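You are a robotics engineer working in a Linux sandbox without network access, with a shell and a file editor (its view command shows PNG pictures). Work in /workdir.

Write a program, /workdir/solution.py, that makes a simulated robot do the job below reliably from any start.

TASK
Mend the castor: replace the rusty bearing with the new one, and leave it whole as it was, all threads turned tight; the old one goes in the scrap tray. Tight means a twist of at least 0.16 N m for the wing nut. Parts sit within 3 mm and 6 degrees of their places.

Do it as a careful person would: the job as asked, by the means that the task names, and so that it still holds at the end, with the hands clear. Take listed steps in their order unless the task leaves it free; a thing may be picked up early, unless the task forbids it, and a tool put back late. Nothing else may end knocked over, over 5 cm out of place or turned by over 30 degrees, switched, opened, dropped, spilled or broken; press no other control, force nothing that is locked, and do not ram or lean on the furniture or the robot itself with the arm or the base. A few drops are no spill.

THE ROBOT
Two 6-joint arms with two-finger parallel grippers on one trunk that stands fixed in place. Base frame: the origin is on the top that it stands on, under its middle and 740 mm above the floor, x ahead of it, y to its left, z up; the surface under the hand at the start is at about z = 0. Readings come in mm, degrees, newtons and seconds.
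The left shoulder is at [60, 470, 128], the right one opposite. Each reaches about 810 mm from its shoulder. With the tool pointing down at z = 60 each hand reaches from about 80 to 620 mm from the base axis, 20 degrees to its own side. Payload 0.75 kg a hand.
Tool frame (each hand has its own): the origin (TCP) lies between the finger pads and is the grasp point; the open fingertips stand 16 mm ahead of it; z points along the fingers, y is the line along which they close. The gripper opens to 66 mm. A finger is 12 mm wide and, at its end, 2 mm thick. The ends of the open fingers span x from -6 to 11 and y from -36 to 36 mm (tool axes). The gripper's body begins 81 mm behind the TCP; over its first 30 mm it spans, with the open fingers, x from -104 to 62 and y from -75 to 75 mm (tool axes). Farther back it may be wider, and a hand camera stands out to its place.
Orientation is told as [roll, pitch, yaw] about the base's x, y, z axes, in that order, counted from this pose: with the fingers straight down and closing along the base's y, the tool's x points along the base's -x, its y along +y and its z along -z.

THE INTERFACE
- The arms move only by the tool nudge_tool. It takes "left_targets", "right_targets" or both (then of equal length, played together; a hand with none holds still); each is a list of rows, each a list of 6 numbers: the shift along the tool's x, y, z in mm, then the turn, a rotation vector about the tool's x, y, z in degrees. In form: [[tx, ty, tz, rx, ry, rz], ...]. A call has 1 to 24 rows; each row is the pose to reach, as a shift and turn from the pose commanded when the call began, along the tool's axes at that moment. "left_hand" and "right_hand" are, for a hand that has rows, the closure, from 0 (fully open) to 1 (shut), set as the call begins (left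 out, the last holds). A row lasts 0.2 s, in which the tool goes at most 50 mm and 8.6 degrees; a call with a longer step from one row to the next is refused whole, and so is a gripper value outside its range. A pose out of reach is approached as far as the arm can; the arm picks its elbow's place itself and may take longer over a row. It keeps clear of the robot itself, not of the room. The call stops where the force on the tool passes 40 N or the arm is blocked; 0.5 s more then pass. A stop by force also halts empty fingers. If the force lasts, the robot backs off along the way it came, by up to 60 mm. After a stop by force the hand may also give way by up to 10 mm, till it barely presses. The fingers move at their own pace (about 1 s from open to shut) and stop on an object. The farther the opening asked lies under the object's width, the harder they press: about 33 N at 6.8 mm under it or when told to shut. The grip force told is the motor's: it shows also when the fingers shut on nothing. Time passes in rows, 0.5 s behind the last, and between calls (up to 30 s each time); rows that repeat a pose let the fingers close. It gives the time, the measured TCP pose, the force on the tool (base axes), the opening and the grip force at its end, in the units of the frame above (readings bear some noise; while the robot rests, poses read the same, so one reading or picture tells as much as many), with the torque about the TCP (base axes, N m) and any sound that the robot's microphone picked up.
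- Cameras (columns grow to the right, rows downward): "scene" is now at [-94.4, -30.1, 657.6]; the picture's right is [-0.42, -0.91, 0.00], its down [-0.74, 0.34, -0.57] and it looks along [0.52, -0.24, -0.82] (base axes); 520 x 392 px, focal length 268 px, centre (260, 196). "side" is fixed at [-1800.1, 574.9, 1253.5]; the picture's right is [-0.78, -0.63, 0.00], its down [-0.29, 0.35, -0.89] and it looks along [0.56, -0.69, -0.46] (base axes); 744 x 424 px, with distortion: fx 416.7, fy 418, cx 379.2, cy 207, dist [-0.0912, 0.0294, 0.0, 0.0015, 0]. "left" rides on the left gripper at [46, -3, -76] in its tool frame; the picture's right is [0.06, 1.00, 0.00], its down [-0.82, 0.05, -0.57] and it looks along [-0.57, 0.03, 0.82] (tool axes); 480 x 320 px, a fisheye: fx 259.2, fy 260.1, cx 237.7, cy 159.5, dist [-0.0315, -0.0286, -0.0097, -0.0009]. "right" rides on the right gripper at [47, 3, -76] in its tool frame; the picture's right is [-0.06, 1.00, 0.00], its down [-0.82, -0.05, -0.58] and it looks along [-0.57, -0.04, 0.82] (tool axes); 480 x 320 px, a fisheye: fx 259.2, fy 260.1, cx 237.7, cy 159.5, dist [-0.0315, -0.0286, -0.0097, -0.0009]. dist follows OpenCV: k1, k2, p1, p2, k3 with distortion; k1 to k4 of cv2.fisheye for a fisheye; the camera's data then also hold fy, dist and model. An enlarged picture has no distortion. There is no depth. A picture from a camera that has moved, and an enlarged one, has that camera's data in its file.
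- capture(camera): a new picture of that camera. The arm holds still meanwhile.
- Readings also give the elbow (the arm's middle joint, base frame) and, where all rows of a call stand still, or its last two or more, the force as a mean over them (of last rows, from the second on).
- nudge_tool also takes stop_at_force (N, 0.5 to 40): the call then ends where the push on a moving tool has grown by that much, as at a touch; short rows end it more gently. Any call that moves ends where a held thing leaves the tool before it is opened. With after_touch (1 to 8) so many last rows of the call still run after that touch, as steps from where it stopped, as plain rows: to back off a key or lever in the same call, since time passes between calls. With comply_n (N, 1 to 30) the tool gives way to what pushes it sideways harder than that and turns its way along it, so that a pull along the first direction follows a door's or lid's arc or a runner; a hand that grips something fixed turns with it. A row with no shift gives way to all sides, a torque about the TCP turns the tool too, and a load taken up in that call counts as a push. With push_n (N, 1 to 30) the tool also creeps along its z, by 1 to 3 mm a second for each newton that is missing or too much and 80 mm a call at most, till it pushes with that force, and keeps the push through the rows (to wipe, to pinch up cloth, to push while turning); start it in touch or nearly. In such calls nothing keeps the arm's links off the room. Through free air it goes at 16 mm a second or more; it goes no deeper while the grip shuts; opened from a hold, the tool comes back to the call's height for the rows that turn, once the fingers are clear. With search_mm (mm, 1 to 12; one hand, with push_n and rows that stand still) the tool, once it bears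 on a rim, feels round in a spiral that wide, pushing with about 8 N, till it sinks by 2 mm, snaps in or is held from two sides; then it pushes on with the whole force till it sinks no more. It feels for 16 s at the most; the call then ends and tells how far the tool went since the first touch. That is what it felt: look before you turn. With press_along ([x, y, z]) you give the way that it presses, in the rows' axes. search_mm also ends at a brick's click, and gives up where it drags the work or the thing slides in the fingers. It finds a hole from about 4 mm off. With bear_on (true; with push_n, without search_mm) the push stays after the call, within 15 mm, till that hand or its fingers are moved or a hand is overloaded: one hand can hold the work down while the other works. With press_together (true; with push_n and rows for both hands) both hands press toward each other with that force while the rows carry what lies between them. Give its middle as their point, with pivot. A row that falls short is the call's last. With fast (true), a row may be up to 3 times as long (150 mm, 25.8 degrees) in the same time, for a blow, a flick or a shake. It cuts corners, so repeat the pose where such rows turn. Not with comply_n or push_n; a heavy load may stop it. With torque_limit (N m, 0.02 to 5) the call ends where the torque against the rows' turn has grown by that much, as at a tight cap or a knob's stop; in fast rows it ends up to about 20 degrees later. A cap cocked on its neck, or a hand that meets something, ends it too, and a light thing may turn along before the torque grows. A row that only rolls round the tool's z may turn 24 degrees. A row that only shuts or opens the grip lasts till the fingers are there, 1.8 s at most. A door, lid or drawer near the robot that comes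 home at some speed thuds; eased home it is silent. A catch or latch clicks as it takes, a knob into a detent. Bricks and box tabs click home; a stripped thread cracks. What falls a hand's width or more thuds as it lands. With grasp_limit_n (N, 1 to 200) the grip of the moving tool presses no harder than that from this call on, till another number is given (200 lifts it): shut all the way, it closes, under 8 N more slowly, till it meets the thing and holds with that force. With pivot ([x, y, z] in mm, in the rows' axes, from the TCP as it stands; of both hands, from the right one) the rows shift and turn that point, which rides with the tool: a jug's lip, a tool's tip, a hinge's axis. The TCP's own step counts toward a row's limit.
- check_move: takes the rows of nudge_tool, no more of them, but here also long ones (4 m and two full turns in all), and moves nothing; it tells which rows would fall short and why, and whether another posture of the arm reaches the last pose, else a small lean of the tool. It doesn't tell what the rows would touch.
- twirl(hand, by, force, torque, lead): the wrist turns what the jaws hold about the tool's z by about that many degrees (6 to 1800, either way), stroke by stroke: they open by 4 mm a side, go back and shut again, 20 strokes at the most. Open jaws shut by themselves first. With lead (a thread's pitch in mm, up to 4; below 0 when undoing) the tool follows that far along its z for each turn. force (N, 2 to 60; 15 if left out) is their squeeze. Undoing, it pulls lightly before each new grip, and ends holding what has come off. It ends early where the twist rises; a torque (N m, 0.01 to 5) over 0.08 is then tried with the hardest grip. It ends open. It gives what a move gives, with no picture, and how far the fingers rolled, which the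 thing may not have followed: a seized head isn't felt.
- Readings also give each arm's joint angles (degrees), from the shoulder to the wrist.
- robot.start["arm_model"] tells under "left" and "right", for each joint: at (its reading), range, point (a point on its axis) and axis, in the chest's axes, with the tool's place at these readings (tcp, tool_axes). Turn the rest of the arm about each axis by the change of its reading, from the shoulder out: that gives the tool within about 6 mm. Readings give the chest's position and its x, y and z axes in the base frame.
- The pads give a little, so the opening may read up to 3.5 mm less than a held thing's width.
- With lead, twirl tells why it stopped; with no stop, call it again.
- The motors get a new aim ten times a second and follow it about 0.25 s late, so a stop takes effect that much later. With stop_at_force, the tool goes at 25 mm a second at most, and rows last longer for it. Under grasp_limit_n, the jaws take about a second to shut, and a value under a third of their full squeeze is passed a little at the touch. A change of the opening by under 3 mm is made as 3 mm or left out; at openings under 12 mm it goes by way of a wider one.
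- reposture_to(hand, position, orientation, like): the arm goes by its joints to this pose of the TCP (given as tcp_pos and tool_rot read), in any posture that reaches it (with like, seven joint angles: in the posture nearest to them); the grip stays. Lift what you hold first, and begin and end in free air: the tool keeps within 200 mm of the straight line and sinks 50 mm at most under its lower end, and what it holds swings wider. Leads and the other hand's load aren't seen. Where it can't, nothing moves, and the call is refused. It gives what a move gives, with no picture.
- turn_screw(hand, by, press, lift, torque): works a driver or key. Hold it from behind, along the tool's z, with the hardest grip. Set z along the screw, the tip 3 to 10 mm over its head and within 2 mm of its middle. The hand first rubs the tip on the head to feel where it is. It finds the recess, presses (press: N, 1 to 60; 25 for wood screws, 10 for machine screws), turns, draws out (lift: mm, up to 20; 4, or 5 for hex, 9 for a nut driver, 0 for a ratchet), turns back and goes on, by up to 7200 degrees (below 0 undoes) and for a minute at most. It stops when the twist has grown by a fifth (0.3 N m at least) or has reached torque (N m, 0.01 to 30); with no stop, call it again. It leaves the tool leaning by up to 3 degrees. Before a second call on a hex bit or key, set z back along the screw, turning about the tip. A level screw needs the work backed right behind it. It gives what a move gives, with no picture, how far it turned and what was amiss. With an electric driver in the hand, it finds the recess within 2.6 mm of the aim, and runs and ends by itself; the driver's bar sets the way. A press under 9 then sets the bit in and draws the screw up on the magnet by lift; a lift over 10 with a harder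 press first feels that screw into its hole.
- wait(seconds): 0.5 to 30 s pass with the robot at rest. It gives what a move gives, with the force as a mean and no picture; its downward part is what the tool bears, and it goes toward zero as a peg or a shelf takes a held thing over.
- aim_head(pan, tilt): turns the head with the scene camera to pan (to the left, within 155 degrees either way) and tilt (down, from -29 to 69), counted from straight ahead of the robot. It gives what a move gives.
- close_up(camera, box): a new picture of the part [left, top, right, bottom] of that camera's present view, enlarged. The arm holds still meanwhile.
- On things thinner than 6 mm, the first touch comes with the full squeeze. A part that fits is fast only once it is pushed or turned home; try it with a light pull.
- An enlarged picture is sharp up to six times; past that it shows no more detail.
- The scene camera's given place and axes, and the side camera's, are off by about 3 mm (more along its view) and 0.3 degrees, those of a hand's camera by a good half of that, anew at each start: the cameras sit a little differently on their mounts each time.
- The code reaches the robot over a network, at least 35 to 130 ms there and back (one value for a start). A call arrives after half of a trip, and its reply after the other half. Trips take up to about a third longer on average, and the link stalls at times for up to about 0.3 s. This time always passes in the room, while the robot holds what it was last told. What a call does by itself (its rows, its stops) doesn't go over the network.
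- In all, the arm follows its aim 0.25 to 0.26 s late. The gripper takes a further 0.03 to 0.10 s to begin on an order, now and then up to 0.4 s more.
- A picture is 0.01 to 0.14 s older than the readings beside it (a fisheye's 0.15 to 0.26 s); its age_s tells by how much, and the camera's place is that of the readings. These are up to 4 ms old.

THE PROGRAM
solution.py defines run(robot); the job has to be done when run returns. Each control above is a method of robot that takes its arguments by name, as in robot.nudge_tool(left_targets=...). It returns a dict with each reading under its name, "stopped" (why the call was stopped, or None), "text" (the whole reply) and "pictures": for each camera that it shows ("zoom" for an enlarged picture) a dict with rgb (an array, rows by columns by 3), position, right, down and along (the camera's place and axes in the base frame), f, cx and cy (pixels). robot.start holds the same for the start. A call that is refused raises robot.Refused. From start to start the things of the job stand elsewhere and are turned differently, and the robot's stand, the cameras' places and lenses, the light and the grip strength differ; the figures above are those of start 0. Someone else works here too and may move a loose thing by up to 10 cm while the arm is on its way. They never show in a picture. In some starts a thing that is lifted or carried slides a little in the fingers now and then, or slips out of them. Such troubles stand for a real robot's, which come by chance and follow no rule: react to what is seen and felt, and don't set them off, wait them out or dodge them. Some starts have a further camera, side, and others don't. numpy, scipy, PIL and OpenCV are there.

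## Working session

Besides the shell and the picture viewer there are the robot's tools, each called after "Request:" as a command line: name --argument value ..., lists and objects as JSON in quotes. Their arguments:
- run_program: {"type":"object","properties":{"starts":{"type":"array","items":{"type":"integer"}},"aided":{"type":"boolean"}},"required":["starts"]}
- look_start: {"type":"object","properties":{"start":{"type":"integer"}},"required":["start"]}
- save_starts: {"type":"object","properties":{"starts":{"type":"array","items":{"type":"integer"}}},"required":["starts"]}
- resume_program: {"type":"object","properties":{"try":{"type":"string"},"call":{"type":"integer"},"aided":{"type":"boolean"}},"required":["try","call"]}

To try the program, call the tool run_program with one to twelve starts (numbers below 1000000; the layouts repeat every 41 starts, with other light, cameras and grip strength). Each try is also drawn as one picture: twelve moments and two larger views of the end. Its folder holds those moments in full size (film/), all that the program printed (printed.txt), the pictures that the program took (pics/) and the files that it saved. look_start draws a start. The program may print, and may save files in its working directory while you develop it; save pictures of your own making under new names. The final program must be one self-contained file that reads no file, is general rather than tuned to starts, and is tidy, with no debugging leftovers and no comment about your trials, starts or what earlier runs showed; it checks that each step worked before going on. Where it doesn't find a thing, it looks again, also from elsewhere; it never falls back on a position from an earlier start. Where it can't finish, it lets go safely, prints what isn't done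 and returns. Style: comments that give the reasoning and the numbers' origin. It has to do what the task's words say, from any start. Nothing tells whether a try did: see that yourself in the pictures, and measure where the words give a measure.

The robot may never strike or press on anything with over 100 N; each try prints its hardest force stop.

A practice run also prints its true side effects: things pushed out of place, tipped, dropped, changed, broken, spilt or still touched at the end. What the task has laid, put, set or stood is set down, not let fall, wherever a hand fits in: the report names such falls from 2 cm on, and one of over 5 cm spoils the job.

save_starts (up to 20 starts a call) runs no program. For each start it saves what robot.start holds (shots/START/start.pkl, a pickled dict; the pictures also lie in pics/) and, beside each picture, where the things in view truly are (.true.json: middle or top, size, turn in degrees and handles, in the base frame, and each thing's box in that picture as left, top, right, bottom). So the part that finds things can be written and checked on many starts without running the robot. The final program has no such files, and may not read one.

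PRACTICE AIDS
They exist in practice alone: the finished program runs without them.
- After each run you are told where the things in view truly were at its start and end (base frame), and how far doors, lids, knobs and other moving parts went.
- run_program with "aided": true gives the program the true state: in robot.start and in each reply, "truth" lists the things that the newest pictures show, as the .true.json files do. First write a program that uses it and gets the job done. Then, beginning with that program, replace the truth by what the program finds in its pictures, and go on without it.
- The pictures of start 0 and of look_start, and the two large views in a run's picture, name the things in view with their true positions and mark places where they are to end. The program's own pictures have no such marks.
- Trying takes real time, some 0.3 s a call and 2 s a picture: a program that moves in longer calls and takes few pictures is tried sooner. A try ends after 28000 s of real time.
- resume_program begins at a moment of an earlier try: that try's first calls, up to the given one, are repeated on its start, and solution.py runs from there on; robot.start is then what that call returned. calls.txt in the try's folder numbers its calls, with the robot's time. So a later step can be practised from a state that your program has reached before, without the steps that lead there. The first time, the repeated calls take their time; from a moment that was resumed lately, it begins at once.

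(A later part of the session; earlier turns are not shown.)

View /tmp/a.png

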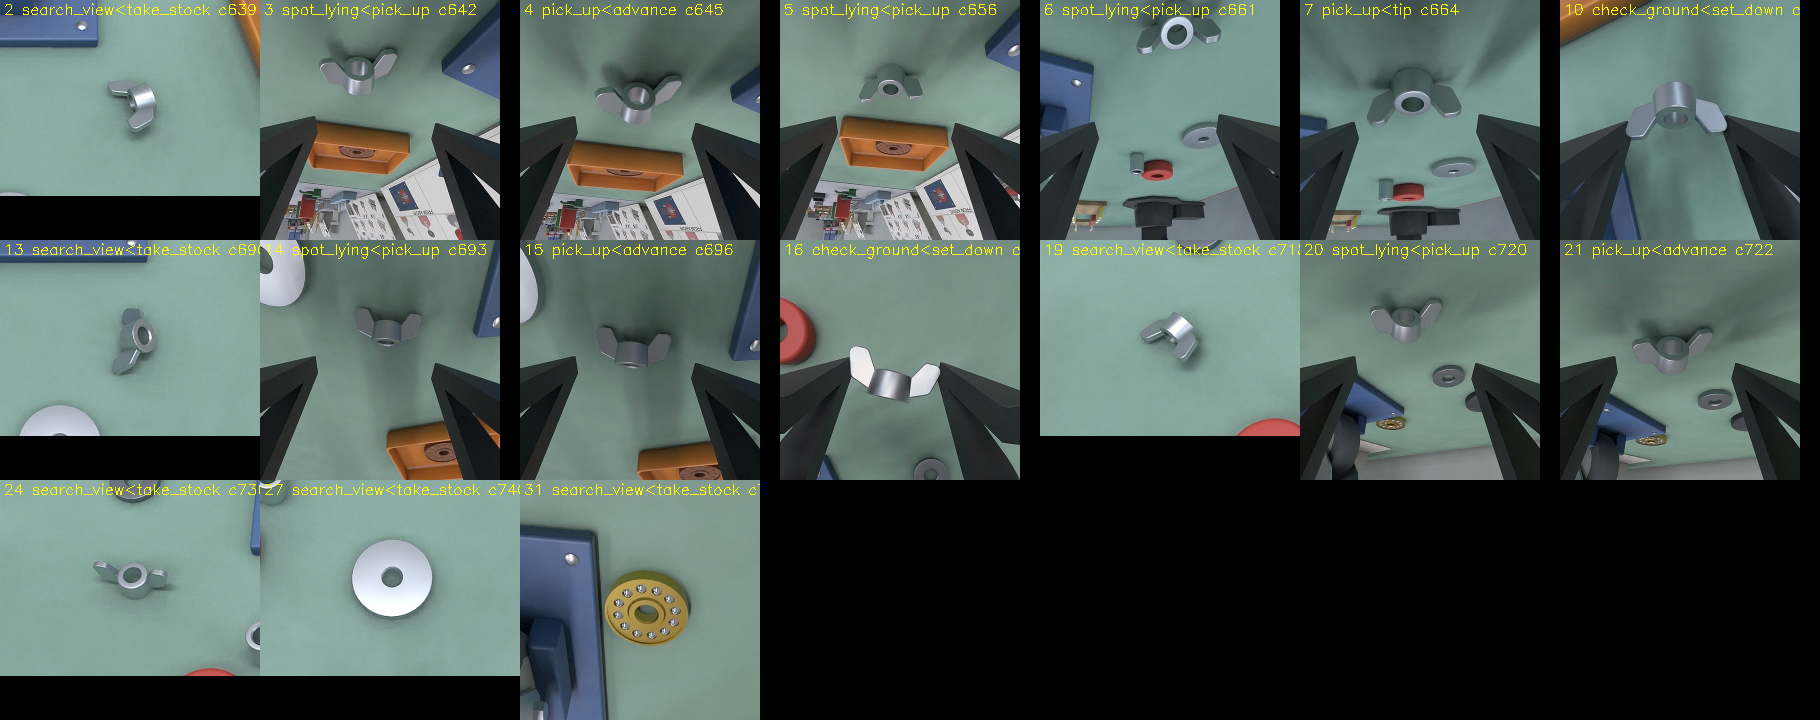

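```bash
cd /workdir; wc -l src/*.py; ls dev; cat dev/mk.sh; cat dev/full.py; cat dev/hooks.py
```

```text
  384 src/a_core.py
  110 src/b_parts.py
  310 src/c_arm.py
  161 src/d_room.py
  271 src/e_find.py
  645 src/f_job.py
 1881 total
arm.py
base.py
col.py
dv.py
e1.py
e10.py
e11.py
e12.py
e13.py
e14.py
e15.py
e2.py
e3.py
e4.py
e5.py
e6.py
e7.py
e8.py
e9.py
ed.py
ex.py
full.py
hooks.py
kin.py
mk.sh
mod.py
n.sh
off.py
refine.py
show.py
src_bak1
src_exp
tip.py
tip2.py
v1.py
v2.py
v3.py
v4.py
v5.py
v6.py
variant.txt
vis.py
x1.py
x2.py
x3.py
x_hunt.py
x_seek.py
#!/bin/sh
# mk.sh [RUN CALL] [extra.py]
cd /workdir; cat src/*.py dev/hooks.py dev/full.py > solution.py
if [ -n "$2" ]; then echo "RESUME=('$1',$2)" >> solution.py; [ -n "$3" ] && cat dev/$3 >> solution.py; else echo "RESUME=None" >> solution.py; [ -n "$1" ] && cat dev/$1 >> solution.py; fi
python -c "import runpy; runpy.run_path('solution.py')['run']" && python -m pyflakes solution.py 2>/dev/null | head -5
import io
class Pk(pickle.Pickler):
    def persistent_id(s,o): return ('part',o.name) if isinstance(o,Part) else ('robot',) if o is ROBOT[0] else None
class Upk(pickle.Unpickler):
    def persistent_load(s,i): return ROBOT[0] if i[0]=='robot' else [p for p in [OLD,NEW]+KEPT if p.name==i[1]][0]
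ROBOT=[None]; CK={}
def state_of(J):
    A=lambda a:{k:v for k,v in vars(a).items() if k not in('link','chain')}
    d=dict(arms=[A(a) for a in J.arms],room={k:v for k,v in vars(J.room).items() if not k.startswith('to_')},maps=MAPS[-2:],hues=J.link.mat_hues,state={k:v for k,v in J.link.state.items() if k not in('pictures',)},
           job={k:v for k,v in vars(J).items() if k not in('link','room','arms','fitter')},fitter=J.fitter and J.fitter.side,truth=TRUTH)
    b=io.BytesIO(); Pk(b).dump(d); return b.getvalue()
MAPS=[]
_dist=Chart.distances
def _d(s,mask): MAPS.append((s.low,s.cell,np.packbits(mask),mask.shape)); return _dist(s,mask)
Chart.distances=_d
def restore(robot,run,n):
    d=Upk(io.BytesIO(pickle.load(open(glob.glob('/workdir/runs/%s*/ck.pkl'%run)[0],'rb'))[n])).load()
    import types
    st={**d['state'],**robot.start}; st['arm_model']=d['state']['arm_model']; J=Job(types.SimpleNamespace(start={**st,**{k:d['state'][k] for k in('chest position','chest axes')}})); J.link.robot=robot; J.link.mat_hues=d['hues']
    for a,x in zip(J.arms,d['arms']): vars(a).update(x)
    vars(J.room).update(d['room']); vars(J).update(d['job']); J.fitter=d['fitter'] and [a for a in J.arms if a.side==d['fitter']][0]; TRUTH.update(d['truth'])
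    J.room.to_clutter,J.room.to_bulk=[Chart.distances(types.SimpleNamespace(low=l,cell=c),np.unpackbits(m)[:sh[0]*sh[1]].reshape(sh)>0) for l,c,m,sh in d['maps']]
    NCALL[0]=n; return J
_adv=Job.advance
def _a(J,part,goal):
    CK[NCALL[0]]=state_of(J); where='held' if J.holder(part) else 'stem' if part in J.room.stack else 'lying' if part in J.room.lying else 'lost'
    note('== STEP',part.name,where,'->',goal,'t %.0f'%J.link.state['clock'],'cpu %.0f'%time.process_time()); return _adv(J,part,goal)
Job.advance=_a
_mi=Mishap.__init__
def _m(s,*a): _mi(s,*a); note('!! MISHAP',*a,callers(2,4))
Mishap.__init__=_m
def run(robot):
    ROBOT[0]=robot; t0=time.time(); J=None
    for t in robot.start.get('truth',[]): TRUTH[t['name']]=t
    try:
        J=restore(robot,*RESUME) if RESUME else Job(robot)
        main(J)
    except Exception: traceback.print_exc(file=sys.stdout,limit=-4)
    if J: print('left',[(p.name,g) for p,g in J.steps[:1]],'calls',NCALL[0],'pics',len(LOG),'real %.0f'%(time.time()-t0),'cpu %.0f'%time.process_time())
    save(); pickle.dump(CK,open('ck.pkl','wb'))
def main(J): J.mend()

import pickle,time,traceback,sys,glob,os
np.set_printoptions(precision=1,suppress=True,linewidth=170)
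LOG=[]; TRUTH={}; NCALL=[0]; NOTES=[]
def note(*a): NOTES.append('[%d] '%NCALL[0]+' '.join(('%.2f'%x if isinstance(x,float) else str(x)) for x in a))
def callers(k=2,n=3):
    f=sys._getframe(k); o=[]
    while f and len(o)<n:
        if f.f_code.co_name[0] not in '<_' and f.f_code.co_name not in('look','picture','close_up','nudge','drive','play','find_pose','fit_on_stem'): o.append(f.f_code.co_name)
        f=f.f_back
    return '<'.join(o)
_call=Link.__call__
def _c(s,control,**k):
    o=_call(s,control,**k); NCALL[0]+=1
    for t in o.get('truth',[]): TRUTH[t['name']]=t
    if o.get('stopped'): note('STOP',o['stopped'])
    for l in o.get('text','').split('\n'):
        if 'sound' in l.lower() or 'hear' in l.lower(): note('SOUND',l[:150])
    return o
Link.__call__=_c
_nudge=Arm.nudge
def _n(s,rows,gap=None,**k):
    try: return _nudge(s,rows,gap,**k)
    finally: note('   ',s.side[0],callers(2,2),len(rows),'tip',s.tip(),'F',s.reading('contact_force').round(0),'Tz',float(s.reading('ft_torque')[2]),'gap',s.gap(),'j7 %.0f'%s.reading('joint angles')[6],k.get('push_n',''))
Arm.nudge=_n
_pic=Link.picture
def _p(s,camera,box=None):
    v=_pic(s,camera,box)
    v.rec=dict(n=NCALL[0],camera=camera,rgb=cv2.imencode('.jpg',v.rgb,[1,96])[1],f=v.f,c=v.c,dist=v.dist,p0=v.p.copy(),R0=v.R.copy(),fits=[],tag=callers(2,2),hue=v.mat_hue,truth={k:dict(t) for k,t in TRUTH.items()},st={a:b for a,b in s.state.items() if a not in('arm_model','text','pictures','truth')})
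    v.rec['i']=len(LOG); LOG.append(v.rec); return v
Link.picture=_p
_fit=Fit.__init__
def _f(s,view,shape,p,R,play,turn,pivot=(0,0,0)):
    _fit(s,view,shape,p,R,play,turn,pivot)
    part=[q for q in [OLD,NEW]+KEPT if q.shape is shape]; name=part[0].name if part else type(shape.solids[0][0] if hasattr(shape,'solids') else shape).__name__
    t=TRUTH.get(name)
    if not(callers(2,1)=='identify' and s.quality<.5): note('  fit',view.rec['i'] if hasattr(view,'rec') else '',callers(2,2),name,'q',float(s.quality),'moved',s.moved,'p',s.p,'tilt %.1f'%tilt_of(s.R[:,2]),*(('yaw %.0f'%bearing_of(s.R[:,0]),) if name in('wing nut','Box') else ()),*(('TRUE',t['centre'],t['foot_top_z'][0],t['yaw'],t['tilt']) if t else ()))
    if hasattr(view,'rec'):
        view.rec.update(p=view.p.copy(),R=view.R.copy())
        view.rec['fits'].append(dict(name=name,p=s.p,R=s.R,p0=np.array(p,float),R0=R,vp=view.p.copy(),vR=view.R.copy(),quality=s.quality,moved=s.moved,pixels=getattr(s,'pixels',None),borne_out=getattr(s,'borne_out',None)))
Fit.__init__=_f
_cor=Arm.correct
def _k(s,view,fit,place,*a,**k): _cor(s,view,fit,place,*a,**k); note('  shift',s.side[0],s.shift,rotvec(s.skew))
Arm.correct=_k
_like=Scout.looks_like
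def _l(view,part,fit):
    o=_like(view,part,fit); top=part.solids[0].outline[:,1].max(); P=fit.p+(circle(0.85*part.solids[0].outline[:,0].max(),36)+0.9*top*UP)@fit.R.T; P=P[view.shows(P)]
    if len(P): c=np.median(view.colour(P),0); note('  colour',view.camera,part.name,o,*map(float,c),'share',float(hue_is(view.colour(P),part.hue).mean()))
    return o
Scout.looks_like=staticmethod(_l)
def tag(t): LOG[-1]['tag']=t
def save():
    pickle.dump(LOG,open('log.pkl','wb')); open('notes.txt','w').write('\n'.join(NOTES)+'\n')
```

```bash
cd /workdir; cat src/f_job.py
```

```text
# ---------------------------------------------------------------------------------------------
# The job
# ---------------------------------------------------------------------------------------------

class Job(Scout):
    ASIDE, SCRAP, CASTOR = "aside", "in the scrap tray", "on the castor"
    HOVER = 60  # the height from which the hand looks at what lies on the table
    TIGHT = 0.32  # N m: twice what is asked, since the wrist's friction blurs the reading by half of that

    def __init__(self, robot):
        super().__init__(robot)
        self.tight = True  # the nut
        self.steps = ([(part, self.ASIDE) for part in KEPT[::-1]] + [(OLD, self.SCRAP)]
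                      + [(part, self.CASTOR) for part in [NEW] + KEPT])

    # ----- On the table -----

    def stance(self, arm, part, poses, width, least):
        """Of poses (cost, p, R), the cheapest in which the hand has room to come down, with an opening."""
        room = self.room
        columns, best = room.columns(without=part), (np.inf, None)
        for cost, p, R in sorted(poses, key=lambda pose: pose[0]):
            if cost > best[0] or arm.slack(p + self.HOVER * UP, R) < 15:
                continue
            for gap, price in ((OPEN, 0), (min(width + 7, OPEN), 1)):
                spare = room.clearance(p, R, gap, columns)
                if spare > least:
                    spare = min(spare, *(room.clearance(p + rise * UP, R, gap, columns) for rise in (20, 40, self.HOVER)))
                total = cost + price + max(12 - spare, 0) ** 2 / 15
                if spare > least and total < best[0]:
                    q, high = (arm.joints_for(p + rise * UP, R) for rise in (0, self.HOVER + 10))
                    # Where the wrist is straight, the slightest turn makes the forearm spin.
                    if (q is not None and high is not None and min(abs(q[4]), abs(high[4])) > 8 and abs(q - high).max() < 25
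                            and room.arm_clearance(arm, q, gap, columns) > least - 20 * bool(arm.part)):
                        best = total, (p, R, gap)
        return best[1]

    @staticmethod
    def oddness(arm, place, heading):
        return abs(wrap(heading - arm.heading(place))) / 25

    def least_lean(self, height=THREAD_END + NUT.hold):
        """As upright as the fitter can be at this height on the stem; at full stretch it would jerk."""
        arm, place = self.fitter, self.room.castor + (height + TIP[2]) * UP
        return next((lean for lean in np.arange(0, 10, 0.5)
                     if arm.slack(place, tool_axes(arm.heading(place), lean)) > 20), 10)

    def grips(self, arm, part, place, axes):
        """The poses in which the hand can take a part that stands upright, each with a cost."""
        headings, leans = arm.heading(place) + np.arange(-105, 106, 7.5), (self.LEAN, 22, 29, 36)
        if part.winged:
            headings, leans = bearing_of(axes[:, 0]) + np.array([0, 180]), self.least_lean() + np.arange(0, 25, 8)
        for heading, lean in itertools.product(headings, leans):
            R = tool_axes(heading, lean)
            yield (self.oddness(arm, place, heading) + (lean - leans[0]) / 7,
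                   place + max(part.hold, 2.5) * UP - R @ part.pinch, R)

    def righting_grips(self, arm, part, place, axes):
        """The same for a part that has tipped over. The fingers close along the axis that it has tipped
        about, and lean so that leaning the other way stands it up: the table allows -45 to 50 degrees."""
        headings = bearing_of(axes[:, 2]) + np.array([0, 180])
        if not tipped(-axes):
            headings = bearing_of(axes[:, 0]) + np.arange(90, 450, 180 if part.winged else 20)
        for heading, lean in itertools.product(headings, range(-44, 37, 5)):
            R = tool_axes(heading, lean)
            upright = bearing_of(-(axes[:, 2] @ R)[[2, 0]])
            # The fingers reach a little past the widest point. A wing of the nut lies right on the table.
            tip = place + axes @ part.waist + 3 * R[:, 2]
            if part.winged:
                tip = (tip + 3 * R[:, 2]) * FLAT
            tip[2] = max(tip[2], self.room.floor(tip) + 1 + 5.5 * abs(R[2, 0]))
            yield (self.oddness(arm, place, heading) / 2 + abs(lean - self.LEAN) / 30
                   + max(upright - 45, -40 - upright, 0) / 2, tip - R @ TIP, R)

    def grasp_for(self, arm, part, place, axes, least):
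        poses = (self.righting_grips if tipped(axes) else self.grips)(arm, part, place, axes)
        return self.stance(arm, part, poses, part.span(axes), least)

    def pick_up(self, part, arms):
        """With the first of these arms that can."""
        room = self.room
        place, axes = room.lying[part]
        # Where it is tight, the margins may be eaten into: the soft arm comes to no harm by a touch.
        arm, grasp = next(((arm, grasp) for least in (1, -4) for arm in arms
                           if (grasp := self.grasp_for(arm, part, place, axes, least))), (None, None))
        if not arm:
            del room.lying[part]
            raise Mishap(f"no hand can get at the {part.name}")
        p, R, gap = grasp
        self.use(arm)
        self.travel(arm, p + self.HOVER * UP, R)
        self.spot_lying(arm, part)
        rise = room.column_of(part).top + 9 - (p + R @ TIP)[2]
        arm.reach(p + rise * UP, R, 2, 2, rest=1)
        view = arm.look()
        fit = find_pose(view, part.shape, *room.lying[part], 2, [1, 1, 4], part.middle)
        if fit.quality < Fit.FAIR:
            del room.lying[part]
            raise Mishap(f"the {part.name} isn't under the hand")
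        arm.correct(view, fit, place, axes[2])
        # Follow the part's turn about the vertical, as far as its shape tells one.
        planned, axes = axes, levelled(fit.R, axes[2])
        if part.winged or tipped(axes) and tipped(-axes):
            telling = 0 if part.winged else 2
            turn = rot(z=wrap(bearing_of(axes[:, telling]) - bearing_of(planned[:, telling]), 180))
            p, R = place + turn @ (p - place), turn @ R
        if gap < OPEN:
            arm.open(gap)
        arm.reach(p + rise * UP, R, 1.2, 3)
        arm.reach(p, R, 1.0, 3)
        arm.take(part, place, axes)
        del room.lying[part]
        arm.line(arm.pose()[0] + self.HOVER * UP)

    def spot_lying(self, arm, part, own=False):
        """Find a part below the hand, and correct the arm by it. If the hand has only just put it
        there (`own`), it is rather the part's place that isn't known exactly."""
        room, view = self.room, arm.look()
        place, axes = room.lying.pop(part)
        fit, up = find_pose(view, part.shape, place, axes, 4, [2, 2, 6], part.middle), axes[2]
        if fit.quality < Fit.GOOD or not self.looks_like(view, part, fit):
            chart = Chart(view, place - 70, place + 70, room.floor(place) + part.height / 2, cell=1.5)
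            found = (self.identify(view, part, spot) for spot in chart.spots(part, ~chart.seen)[:2])
            fit, up = next(filter(None, found), (None, None))
        if not fit or tilt_of(fit.R @ up) > 12:
            raise Mishap(f"the {part.name} isn't where it lay")
        seen = levelled(fit.R, up)
        # The readings are less than 20 mm off: any more, and it is the part that has moved.
        moved = norm((fit.p - place) * FLAT) > 20 or norm(seen[:, 2] - axes[:, 2]) > 0.35
        if own or moved:
            place = room.resting(part, fit.p + fit.R @ part.middle, seen)
        if abs(fit.p[2] - place[2]) > 15:
            raise Mishap(f"the {part.name} isn't where it lay")
        arm.correct(view, fit, place, up)
        room.lying[part] = place, seen
        if moved and (not own or tipped(seen)):
            raise Mishap(f"the {part.name} has moved")

    def landing(self, arm, place, heading, short=0):
        """The pose in which the held part touches down on a place, so many degrees short of upright."""
        lean = arm.load_lean()
        R = tool_axes(heading, lean - np.sign(lean) * short) if short else arm.pose_for_load(place, heading)[1]
        p = self.room.resting(arm.part, place, R @ arm.grasp[1]) - R @ arm.grasp[0]
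        # The fingertips may reach lower than the part.
        return p + max(self.room.floor(place) + 1 - (p + R @ TIP)[2], 0) * UP, R

    def way_down(self, arm, place, short=0, least=1.0):
        """The heading in which the arm can set down what it holds at this place, or None."""
        poses = [(self.oddness(arm, place, heading), *self.landing(arm, place, heading, short))
                 for heading in arm.heading(place) + np.arange(-45, 46, 7.5)]
        stance = self.stance(arm, arm.part, poses, arm.gap(), least)
        return bearing_of(stance[1][:, 1]) - 90 if stance else None

    def free_spot(self, arm, taker):
        """A place on the bare mat where the arm can put its part down and the taker can pick it up."""
        room, part = self.room, arm.part
        spots = np.array(list(itertools.product(range(80, 480, 15), range(-420, 421, 15), [0])), float)
        columns = room.columns() + room.grounds()
        spare = np.minimum(room.to_clutter(spots), np.min([column.distance(spots) for column in columns], 0))
        # Comfortably within reach, near the castor, and with room for open fingers all round.
        cost = (sum(np.maximum(abs(norm((spots - a.chain.shoulder) * FLAT, axis=1) - 400) - 60, 0) for a in (arm, taker))
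                + 0.3 * norm(spots - room.castor, axis=1) + 6 * np.maximum(70 - spare, 0))
        if NEW in room.lying:
            cost += 2 * np.maximum(130 - norm(spots - room.lying[NEW][0], axis=1), 0)
        cost[spare < part.radius + 14] = np.inf
        # If the hand can't lean far enough to stand a part up, the nut settles by itself from 38 degrees,
        # and the flat cover from 74. Failing that, the part is laid down for a better grip.
        lean = arm.load_lean()
        shorts = [short for short in (0, 10, 20, 30, 38, 74, *part.rests) if -46 < lean - np.sign(lean) * short < 67]
        for short, (least, count) in itertools.product(shorts, ((10, 60), (2, 300))):
            for spot in spots[np.argsort(cost)[:min(count, np.isfinite(cost).sum())]]:
                if self.way_down(arm, spot, short, least) is not None and (
                        taker is arm or arm.askew or self.grasp_for(taker, part, spot, rot(z=taker.heading(spot)), least)):
                    return spot, short
        raise Impasse(f"there is no free place for the {part.name}")

    def set_down(self, arm, place, short=0):
        room, part = self.room, arm.part
        heading = self.way_down(arm, place, short)
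        p, R = self.landing(arm, place, heading, short)
        self.use(arm)
        self.travel(arm, p + (self.HOVER + 10) * UP, R)
        self.check_ground(arm, place)
        p, R = self.landing(arm, place, heading, short)
        # The last centimetre is felt for.
        arm.reach(p + 11 * UP, R, 3, 2)
        for _ in range(3):
            before = arm.pose()[0][2]
            arm.press(3)
            if arm.pose()[0][2] < p[2] + 4 or arm.pose()[0][2] > before - 1:
                break
        if arm.pose()[0][2] > p[2] + 15:
            raise Mishap(f"something is in the way under the {part.name}")
        at, axes = arm.load()
        arm.open(min(arm.gap() + 14, OPEN))
        arm.line(arm.pose()[0] + self.HOVER * UP, rest=2)
        arm.open()
        if arm.askew:
            self.take_stock()  # how it has settled can't be seen from a hand that leans so far
        else:
            room.lying[part] = at * FLAT + room.floor(place) * UP, levelled(axes)
            self.spot_lying(arm, part, own=True)

    def check_ground(self, arm, place):
        """Someone may have moved the tray, or have put something on the free place."""
        room = self.room
        if room.in_tray(place):
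            view = arm.look(None)
            fit = find_pose(view, Shape([TRAY]), *room.tray, 6, [2, 2, 3], 14 * UP)
            chart = Chart(view, fit.p - 35, fit.p + 35)
            # The floor's sheen makes it paler than the walls, but it stays far redder than the mat.
            on_floor = (chart.colour[chart.seen][:, 0] > 0.4).mean() > 0.9
            if fit.quality > Fit.FAIR and norm((fit.p - room.tray[0]) * FLAT) < 22 and on_floor:
                return arm.correct(view, fit, room.tray[0])
        else:
            chart = Chart(arm.look(), place - 50, place + 50)
            if not chart.patches(~chart.mat & (norm((chart.points - place) * FLAT, axis=2) < arm.part.radius + 10), 120):
                return None
        self.take_stock()
        raise Mishap("the place to set it down has changed")

    # ----- On the stem -----

    def gate_pose(self):
        arm, castor = self.fitter, self.room.castor
        R = tool_axes(arm.heading(castor), self.LEAN)
        return castor + (self.GATE + 3) * UP - R @ TIP, R

    def go_over_stem(self, p, R):
        arm = self.fitter
        self.use(arm)
        if norm((arm.tip() - self.room.castor) * FLAT) > 15:
            self.travel(arm, p, R)
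        arm.reach(p, R, 5, 2, rest=1)

    def sight(self, play=2.0, doubtful=None, view=None):
        """Correct the fitter's pose by a look at the castor, leaving out a part whose place is in doubt."""
        arm, room = self.fitter, self.room
        view = view or arm.look()
        blockers = list(view.blockers)
        for part in {doubtful, NUT} & room.stack.keys():
            view.block(part.shape, room.castor + room.stack[part], rot(z=room.wings))
        # A look down the stem tells least about the height, above all past a part in the fingers.
        fit = find_pose(view, room.stem_shape(doubtful), room.castor, LEVEL,
                        np.multiply(play, [1, 1, 0.05 if arm.part else 0.4]), np.multiply(play, [0.4, 0.4, 0]), 160 * UP)
        view.blockers = blockers
        if fit.quality < Fit.FAIR:
            raise Mishap("the castor doesn't look as it should")
        arm.correct(view, fit, room.castor)
        return view

    def fit_on_stem(self, view, part, places, spins=(0,), cocked=0):
        """The best fit of a part near any of these places, with the rest of the stack in the way."""
        room, blockers = self.room, list(view.blockers)
        view.block(room.stem_shape(without=part), room.castor, LEVEL)
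        free = 0.4 if part.winged else 1.0  # the thread centres the nut; the rings have play
        fits = [Fit(view, part.shape, room.castor + at, rot(z=room.wings + spin), [free, free, 1.5],
                    [0.5 * free + cocked] * 2 + [10 * part.winged], part.middle) for at in places for spin in spins]
        view.blockers = blockers
        return max(fits, key=lambda fit: fit.quality * (fit.p[2] > part.seat - 3))

    def gauge(self, part, play=2.0, spins=(0,)):
        """See just how a part sits on the stem; if it isn't as expected, look all along the stem."""
        room, view = self.room, self.fitter.look()
        # A ring that has stuck near the top may hide all the rest.
< truncated lines 266-325 >
...is not NUT:
            # The arm gives about a millimetre to the newton, so this pulls with 16 N at the most.
            arm.line(arm.pose()[0] + 16 * UP, speed=40)
            if arm.load()[0][2] - before > 10 and arm.part not in (OLD, NEW):
                self.shed()
            elif not self.force_along(UP, 14, lambda: STEM_TOP + 1 - arm.load()[0][2]):
                arm.relax()
                raise Mishap(f"the {arm.part.name} won't come off")
        if arm.part is NUT:
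            # The upright hand is near the end of its reach here, so it leans again once the nut is clear.
            arm.reach(arm.pose()[0] + max(STEM_TOP + 3 - arm.load()[0][2], 0) * UP, arm.pose()[1], 2, 1)
            p, R = self.gate_pose()
            arm.line(p - 12 * UP, R)
        else:
            arm.reach(arm.pose()[0] + (self.GATE - 6 - arm.load()[0][2]) * UP, arm.pose()[1], 5, 1)

    def force_along(self, way, force, left, most=30):
        """Press that way with a force that grows whenever the hand sticks, till no distance is `left`."""
        for _ in range(24):
            before = left()
            if before < 0:
                return True
            # Through free air the hand creeps by 3 mm a row or more: don't overshoot by much.
            self.fitter.press(force, int(np.clip(before / 3, 6, 14)), way)
            if before - left() < min(8, before / 2):
                if force == most and before - left() < 1:
                    break
                force = min(force + 6, most)
        return left() < 0

    def shed(self):
        """The ring that the held part lay on may cling to it. Rocking them on the stem parts the two."""
        arm, room = self.fitter, self.room
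        for below in [part for part in room.stack if abs(part.seat + part.height - arm.part.seat) < 1]:
            for attempt in range(11):
                view, hanging = arm.look(), arm.load()[0] - room.castor - below.height * UP
                lying = self.fit_on_stem(view, below, [room.stack[below]]).quality
                if lying > min(Fit.GOOD, self.fit_on_stem(view, below, [hanging]).quality):
                    break
                if attempt == 10:
                    raise Mishap(f"the {below.name} clings to the {arm.part.name}")
                # Higher up the stem they can be tilted more, but the ring isn't to slide down far.
                if attempt > 1 and hanging[2] < below.seat + 32:
                    arm.line(arm.pose()[0] + 10 * UP, speed=40)
                angle = min(10 + 2 * attempt, 16) * LEVEL[attempt % 2]
                arm.nudge([[0, 0, 0, *angle * share] for share in (0.5, 1, 1, 0.5, 0, -0.5, -1, -1, -0.5, 0, 0)],
                          pivot=TIP.tolist())

    def poise(self, place, heading):
        """Bring the held part's foot to a place over the stem, as closely as the camera can tell."""
        arm = self.fitter
        for _ in range(4):
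            arm.reach(*arm.pose_for_load(place, heading), 0.6, 4, rest=1)
            seen = self.sight(1.5).load_seen
            miss = arm.load()[0] - place
            if seen and norm(miss * FLAT) < 0.9 and abs(miss[2]) < 3:
                return
        if not seen or norm(miss * FLAT) > 2:
            raise Mishap(f"the {arm.part.name} can't be lined up")

    def thread_on(self, top, aim, heading):
        """Lead the held part's bore over something whose top is at this height and offset."""
        arm, place = self.fitter, self.room.castor + aim * FLAT
        tight = arm.part is NEW
        for _ in range(2):
            self.poise(place + (top + 6) * UP, heading)
            # If it misses, this is how far the soft arm is bent: some 10 N.
            arm.line(*arm.pose_for_load(place + (top - 10) * UP, heading), speed=20)
            if arm.load()[0][2] > top - 5.5:
                # The bores have hardly a millimetre's play, and catch on the first turn of the thread.
                arm.press(14 if tight else 6, rows=2, search_mm=4)
                arm.relax()
                self.sight()
            at, axes = arm.load()
            entered = at[2] < top - 4.5 or tight and at[2] < top and norm((at - place) * FLAT) < 1.5
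            if entered and tilt_of(axes[:, 2]) < 12:
                return
            self.draw_off()
        raise Mishap(f"the {arm.part.name} doesn't go on")

    def put_on(self):
        arm, room = self.fitter, self.room
        part, heading = arm.part, arm.heading(room.castor)
        self.go_over_stem(*self.gate_pose() if part is NUT else arm.pose_for_load(room.castor + self.GATE * UP, heading))
        self.sight(3.0)
        self.thread_on(STEM_TOP, np.zeros(3), heading)
        if part is NUT:
            arm.press(3, rows=5)
            arm.relax()
            room.wings, self.tight = bearing_of(arm.load()[1][:, 0]), False
            return self.let_go(THREAD_END, part)
        if part is BUMPER:
            self.thread_on(SLEEVE.seat + SLEEVE.height, room.stack[SLEEVE], heading)
        # The grip passes on some 15 N at the most; what sticks harder is pressed home afterwards.
        self.force_along(-UP, 4, lambda: arm.load()[0][2] - part.seat - 2.5, most=16)
        arm.press(3, rows=6)
        arm.relax()
        return self.let_go(max(arm.load()[0][2], part.seat), part)

    def press_home(self, part):
        """Press a part that sticks down to its seat, with a fingertip on its top on each side of the stem."""
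        arm, room = self.fitter, self.room
        heading, top = arm.heading(room.castor), room.stack[part][2] + part.height
        if norm((arm.tip() - room.castor) * FLAT) > 15:
            self.go_over_stem(*self.gate_pose())
            return self.gauge(part, play=3.0)
        lean = self.least_lean(top + 8)
        R, heel = tool_axes(heading, lean), TIP + [min(lean, 4), 0, 0]  # leaning, the tips bear with one corner
        over = room.castor + (top + 8) * UP - R @ heel
        arm.reach(over, R, 2, 2, rest=1)
        self.gauge(part)
        arm.reach(over, R, 1.2, 3)
        arm.open(part.solids[0].outline[:, 0].min() + part.radius)
        # Asked to go on past the seat, this ends with the hardest push, which leaves no gap under the part.
        self.force_along(-UP, 8, lambda: arm.tip()[2] - part.seat - part.height + 8, most=28)
        arm.relax()
        height = max(arm.tip()[2] - part.height, part.seat)
        arm.line(arm.pose()[0] + 12 * UP)
        self.let_go(height, part)
        if not self.seated(part) and room.stack[part][2] + part.height > top - 2:
            # It is jammed rather than tight: off with it, and on again.
            self.grip_on_stem(part)
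            self.draw_off()
        return None

    def let_go(self, height, part):
        arm = self.fitter
        self.room.stack[part] = height * UP
        arm.open()
        if not part.winged:
            arm.line(arm.pose()[0] + min(30, self.GATE - arm.tip()[2]) * UP, rest=2)
        self.gauge(part)

    # ----- The wing nut -----

    def nut_pose(self, spin, rise=0.0):
        room = self.room
        R = tool_axes(self.fitter.heading(room.castor), self.least_lean(), spin)
        return room.castor + (room.stack[NUT][2] + NUT.hold + rise) * UP - R @ NUT.pinch, R

    def spin(self):
        """How far the wrist is rolled, clockwise from above."""
        arm = self.fitter
        return wrap(arm.heading(self.room.castor) - bearing_of(-arm.pose()[1][:, 0]))

    def approach_nut(self):
        """Come down with the open fingers on both sides of the nut, which they clear at any roll."""
        arm = self.fitter
        if norm(arm.pose()[0] - self.nut_pose(0)[0]) > 12:
            self.go_over_stem(*self.gate_pose())
            self.gauge(NUT, play=3.0)
            arm.reach(*self.nut_pose(0), 2, 3, rest=1)
            self.gauge(NUT)

    def grip_nut(self, sense):
        """Grip the hub between the wings, with the wrist wound back for a stroke in that sense."""
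        arm, room = self.fitter, self.room
        spin = -sense * 15 + wrap(arm.heading(room.castor) - room.wings + sense * 15, 180)
        arm.roll(spin - self.spin())
        arm.reach(*self.nut_pose(spin), 1.5, 3, rest=1)
        arm.take(NUT, room.castor + room.stack[NUT], rot(z=room.wings))
        return spin

    def leave_nut(self, sense, spin):
        """Let go of the nut, which was gripped at that roll of the wrist, and see where it has got to."""
        arm, room = self.fitter, self.room
        turned = self.spin() - spin
        arm.open()
        room.wings -= turned
        room.stack[NUT] = room.stack[NUT] - turned / 360 * PITCH * UP
        arm.roll(-sense * 88 - self.spin())
        self.gauge(NUT, spins=sense * np.array([0, 25, 50]))  # the fingers may slip till they bear on the wings

    def stroke(self, sense, **options):
        """Turn the nut by up to half a turn, clockwise for a sense of 1."""
        spin = self.grip_nut(sense)
        stopped = self.turn_nut(sense * 88 - spin, **options)
        self.leave_nut(sense, spin)
        return stopped

    def turn_nut(self, angle, pace=22.5, **options):
        arm, calls = self.fitter, int(abs(angle) / pace / 24) + 1
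        return any(arm.roll(angle / calls, -angle / calls / 360 * PITCH, pace, **options) for _ in range(calls))

    def pull_nut(self):
        """Turn the wings into line with the hand, and try whether a light pull takes the nut off."""
        arm, room = self.fitter, self.room
        spin = self.grip_nut(-1)
        arm.roll(-spin)
        before = arm.tip()[2]
        arm.press(8, rows=4, way=UP)
        if arm.tip()[2] > before + 7:
            del room.stack[NUT]
            return True
        arm.relax()
        self.leave_nut(-1, spin)
        return False

    def unscrew(self):
        self.approach_nut()
        self.tight = False
        for _ in range(22):
            if self.room.stack[NUT][2] > THREAD_END - PITCH / 2 and self.pull_nut():
                return self.draw_off()
            self.stroke(-1)
        raise Mishap("the wing nut doesn't come off")

    def tighten(self):
        """Tight is where the twist stops the wrist twice running, and the nut is seen to have stayed put."""
        room, stopped = self.room, False
        self.approach_nut()
        for _ in range(28):
            before, wings = stopped, room.wings
            # The wrist follows a quarter of a second late: go slowly where the nut may seat.
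            near = room.stack[NUT][2] < NUT.seat + 1.8
            stopped = self.stroke(1, pace=4 if near else 22.5, torque_limit=self.TIGHT)
            if before and stopped and abs(room.wings - wings) < 12:
                if not self.seated(NUT):
                    self.stroke(-1)
                    raise Mishap("the wing nut binds before it is down")
                self.tight = True
                return
        raise Mishap("the wing nut doesn't get tight")

    # ----- The order of things -----

    def holder(self, part):
        return next((arm for arm in self.arms if arm.part is part), None)

    def is_done(self, part, goal):
        room = self.room
        if goal == self.CASTOR:
            return self.seated(part) and (self.tight or part is not NUT)
        return part in room.lying and room.in_tray(room.lying[part][0]) == (goal == self.SCRAP)

    def advance(self, part, goal):
        """Take a part one step nearer to its goal, from wherever it is."""
        room, arm = self.room, self.holder(part)
        if part in room.stack and part is NUT:
            self.tighten() if goal == self.CASTOR else self.unscrew()
        elif part in room.stack and goal == self.CASTOR:
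            self.press_home(part)
        elif part in room.stack:
            self.grip_on_stem(part)
            self.draw_off()
        elif part in room.lying:
            end = room.tray[0] if goal == self.SCRAP else room.castor
            self.pick_up(part, sorted(self.arms, key=lambda a: norm(a.chain.shoulder - end)))
        elif not arm:
            self.find_again(part)
        elif goal == self.CASTOR and arm is self.fitter and not arm.askew:
            self.put_on()
        elif goal == self.SCRAP and self.way_down(arm, room.tray[0]) is not None:
            self.set_down(arm, room.tray[0])
        else:
            other = next(a for a in self.arms if a is not arm)
            self.set_down(arm, *self.free_spot(arm, other if goal == self.SCRAP else self.fitter))

    def find_again(self, part):
        """Look where the fitter is, if that is at the stem; then over the table; and then at the stem."""
        if norm((self.fitter.tip() - self.room.castor) * FLAT) > 20:
            self.take_stock()
        if part in self.loose_parts():
            self.go_over_stem(*self.gate_pose())
            self.room.stack[part] = part.seat * UP
            try:
                self.gauge(part, play=3.0)
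            except Mishap:
                self.room.stack.pop(part, None)
                self.go_home(self.fitter)
                raise

    def withdraw(self):
        """After a mishap: open empty hands, and lift them straight out of wherever they are."""
        for arm in self.arms:
            if arm.part in self.room.stack or not arm.part and arm.gap() < OPEN - 3:
                arm.open()
            if self.room.castor is not None and norm((arm.tip() - self.room.castor) * FLAT) < 20:
                if arm.part:
                    self.draw_off()
                else:
                    arm.roll(-self.spin())
                    arm.line(*self.gate_pose())
            elif arm.tip()[2] < self.HOVER - 10:
                arm.line(arm.pose()[0] + (self.HOVER - arm.tip()[2]) * UP)

    def persist(self, done, step, what):
        """Take steps till it is done. Even by way of the other hand, that needs no more than five."""
        trouble, mishaps = None, 0
        for _ in range(40):
            try:
                if trouble:
                    self.withdraw()
                if done():
                    return
                trouble = None
                step()
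            except Mishap as mishap:
                print(f"{what}: {mishap}")
                trouble, mishaps = mishap, mishaps + 1
                if mishaps == 14:
                    break
        raise Impasse(f"{what}: {trouble or 'it gets no further'}")

    def begin(self):
        self.take_stock()
        if self.loose_parts() or not self.room.tray:
            raise Mishap("the new bearing or the scrap tray can't be seen")
        self.meet_castor()

    def mend(self):
        self.persist(lambda: self.room.tray and self.fitter.errors and not self.loose_parts(), self.begin, "Looking round")
        while self.steps:
            part, goal = self.steps[0]
            self.persist(lambda: self.is_done(part, goal), lambda: self.advance(part, goal), f"Putting the {part.name} {goal}")
            del self.steps[0]
        self.withdraw()
        for arm in self.arms:
            self.go_home(arm)
```

```bash
cd /workdir; sed -n 262,330p src/f_job.py
```

```text
    def gauge(self, part, play=2.0, spins=(0,)):
        """See just how a part sits on the stem; if it isn't as expected, look all along the stem."""
        room, view = self.room, self.fitter.look()
        # A ring that has stuck near the top may hide all the rest.
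        with contextlib.suppress(Mishap):
            self.sight(play, part, view)
        expected = room.stack.pop(part)
        fit = self.fit_on_stem(view, part, [expected], spins)
        # The nut mirrors the mat all over, and never shows all its edges.
        if fit.quality < (0.58 if part.winged else Fit.GOOD):
            heights = np.arange(part.seat, STEM_TOP - 3, 4)
            fit = self.fit_on_stem(view, part, [expected, *np.outer(heights, UP)],
                                   range(0, 180, 30) if part.winged else spins, cocked=0 if part.winged else 6)
        if fit.quality < Fit.FAIR or not self.looks_like(view, part, fit):
            raise Mishap(f"the {part.name} isn't on the stem")
        at = room.stack[part] = fit.p - room.castor
        if part.winged:
            # How far the wings have turned tells the nut's height more finely than its outline does.
            turned = wrap(bearing_of(fit.R[:, 0]) - room.wings, 180)
            room.wings += turned
            reckoned = expected[2] + turned / 360 * PITCH
            if abs(at[2] - reckoned) < 2:
                at[2] = 0.75 * reckoned + 0.25 * at[2]
        elif at[2] < part.seat + 2:
            at[2] = part.seat
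            self.sight(1.0, view=view)

    def seated(self, part):
        return part in self.room.stack and self.room.stack[part][2] < part.seat + 2

    def grip_on_stem(self, part):
        arm, room = self.fitter, self.room
        self.go_over_stem(*self.gate_pose())
        self.gauge(part, play=3.0)
        place, heading = room.castor + room.stack[part], arm.heading(room.castor)
        R = tool_axes(heading, self.LEAN)
        tip = place + part.hold * UP
        if part in (OLD, NEW):
            # A bearing is a tight fit, and the fingers hold that only 14 mm or more behind their tips.
            # These find room between the fork's legs, and the lean takes the gripper's body past the stem.
            R = tool_axes(heading + wrap(bearing_of(room.axes[:, 1]) - heading, 180), 28)
            tip = place + part.middle + 17 * R[:, 2]
            self.move_on_stem(place[2] + part.height + 12 - arm.tip()[2], wrap(bearing_of(-R[:, 0]) - heading))
        over = tip * FLAT + (place[2] + part.height + 8) * UP
        arm.reach(over - R @ TIP, R, 2, 2, rest=1)
        self.sight()
        arm.reach(over - R @ TIP, R, 1.2, 3)
        arm.reach(tip - R @ TIP, R, 1.0, 4)
        arm.take(part, place, LEVEL)
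        del room.stack[part]

    def move_on_stem(self, rise, turn):
        """Move the fingertips along the stem and round it, in short enough pieces that they keep to it."""
        arm = self.fitter
        pieces = int(abs(turn) / 25) + 1
        for _ in range(pieces):
            R = rot(z=turn / pieces) @ arm.pose()[1]
            arm.line(arm.tip() + rise / pieces * UP - R @ TIP, R, 60)

    def draw_off(self):
        """Lift the held part off the stem; one that sticks is pulled, but no harder than it needs."""
        arm = self.fitter
        before = arm.load()[0][2]
        if before < STEM_TOP and arm.part is not NUT:
            # The arm gives about a millimetre to the newton, so this pulls with 16 N at the most.
            arm.line(arm.pose()[0] + 16 * UP, speed=40)
            if arm.load()[0][2] - before > 10 and arm.part not in (OLD, NEW):
                self.shed()
            elif not self.force_along(UP, 14, lambda: STEM_TOP + 1 - arm.load()[0][2]):
```

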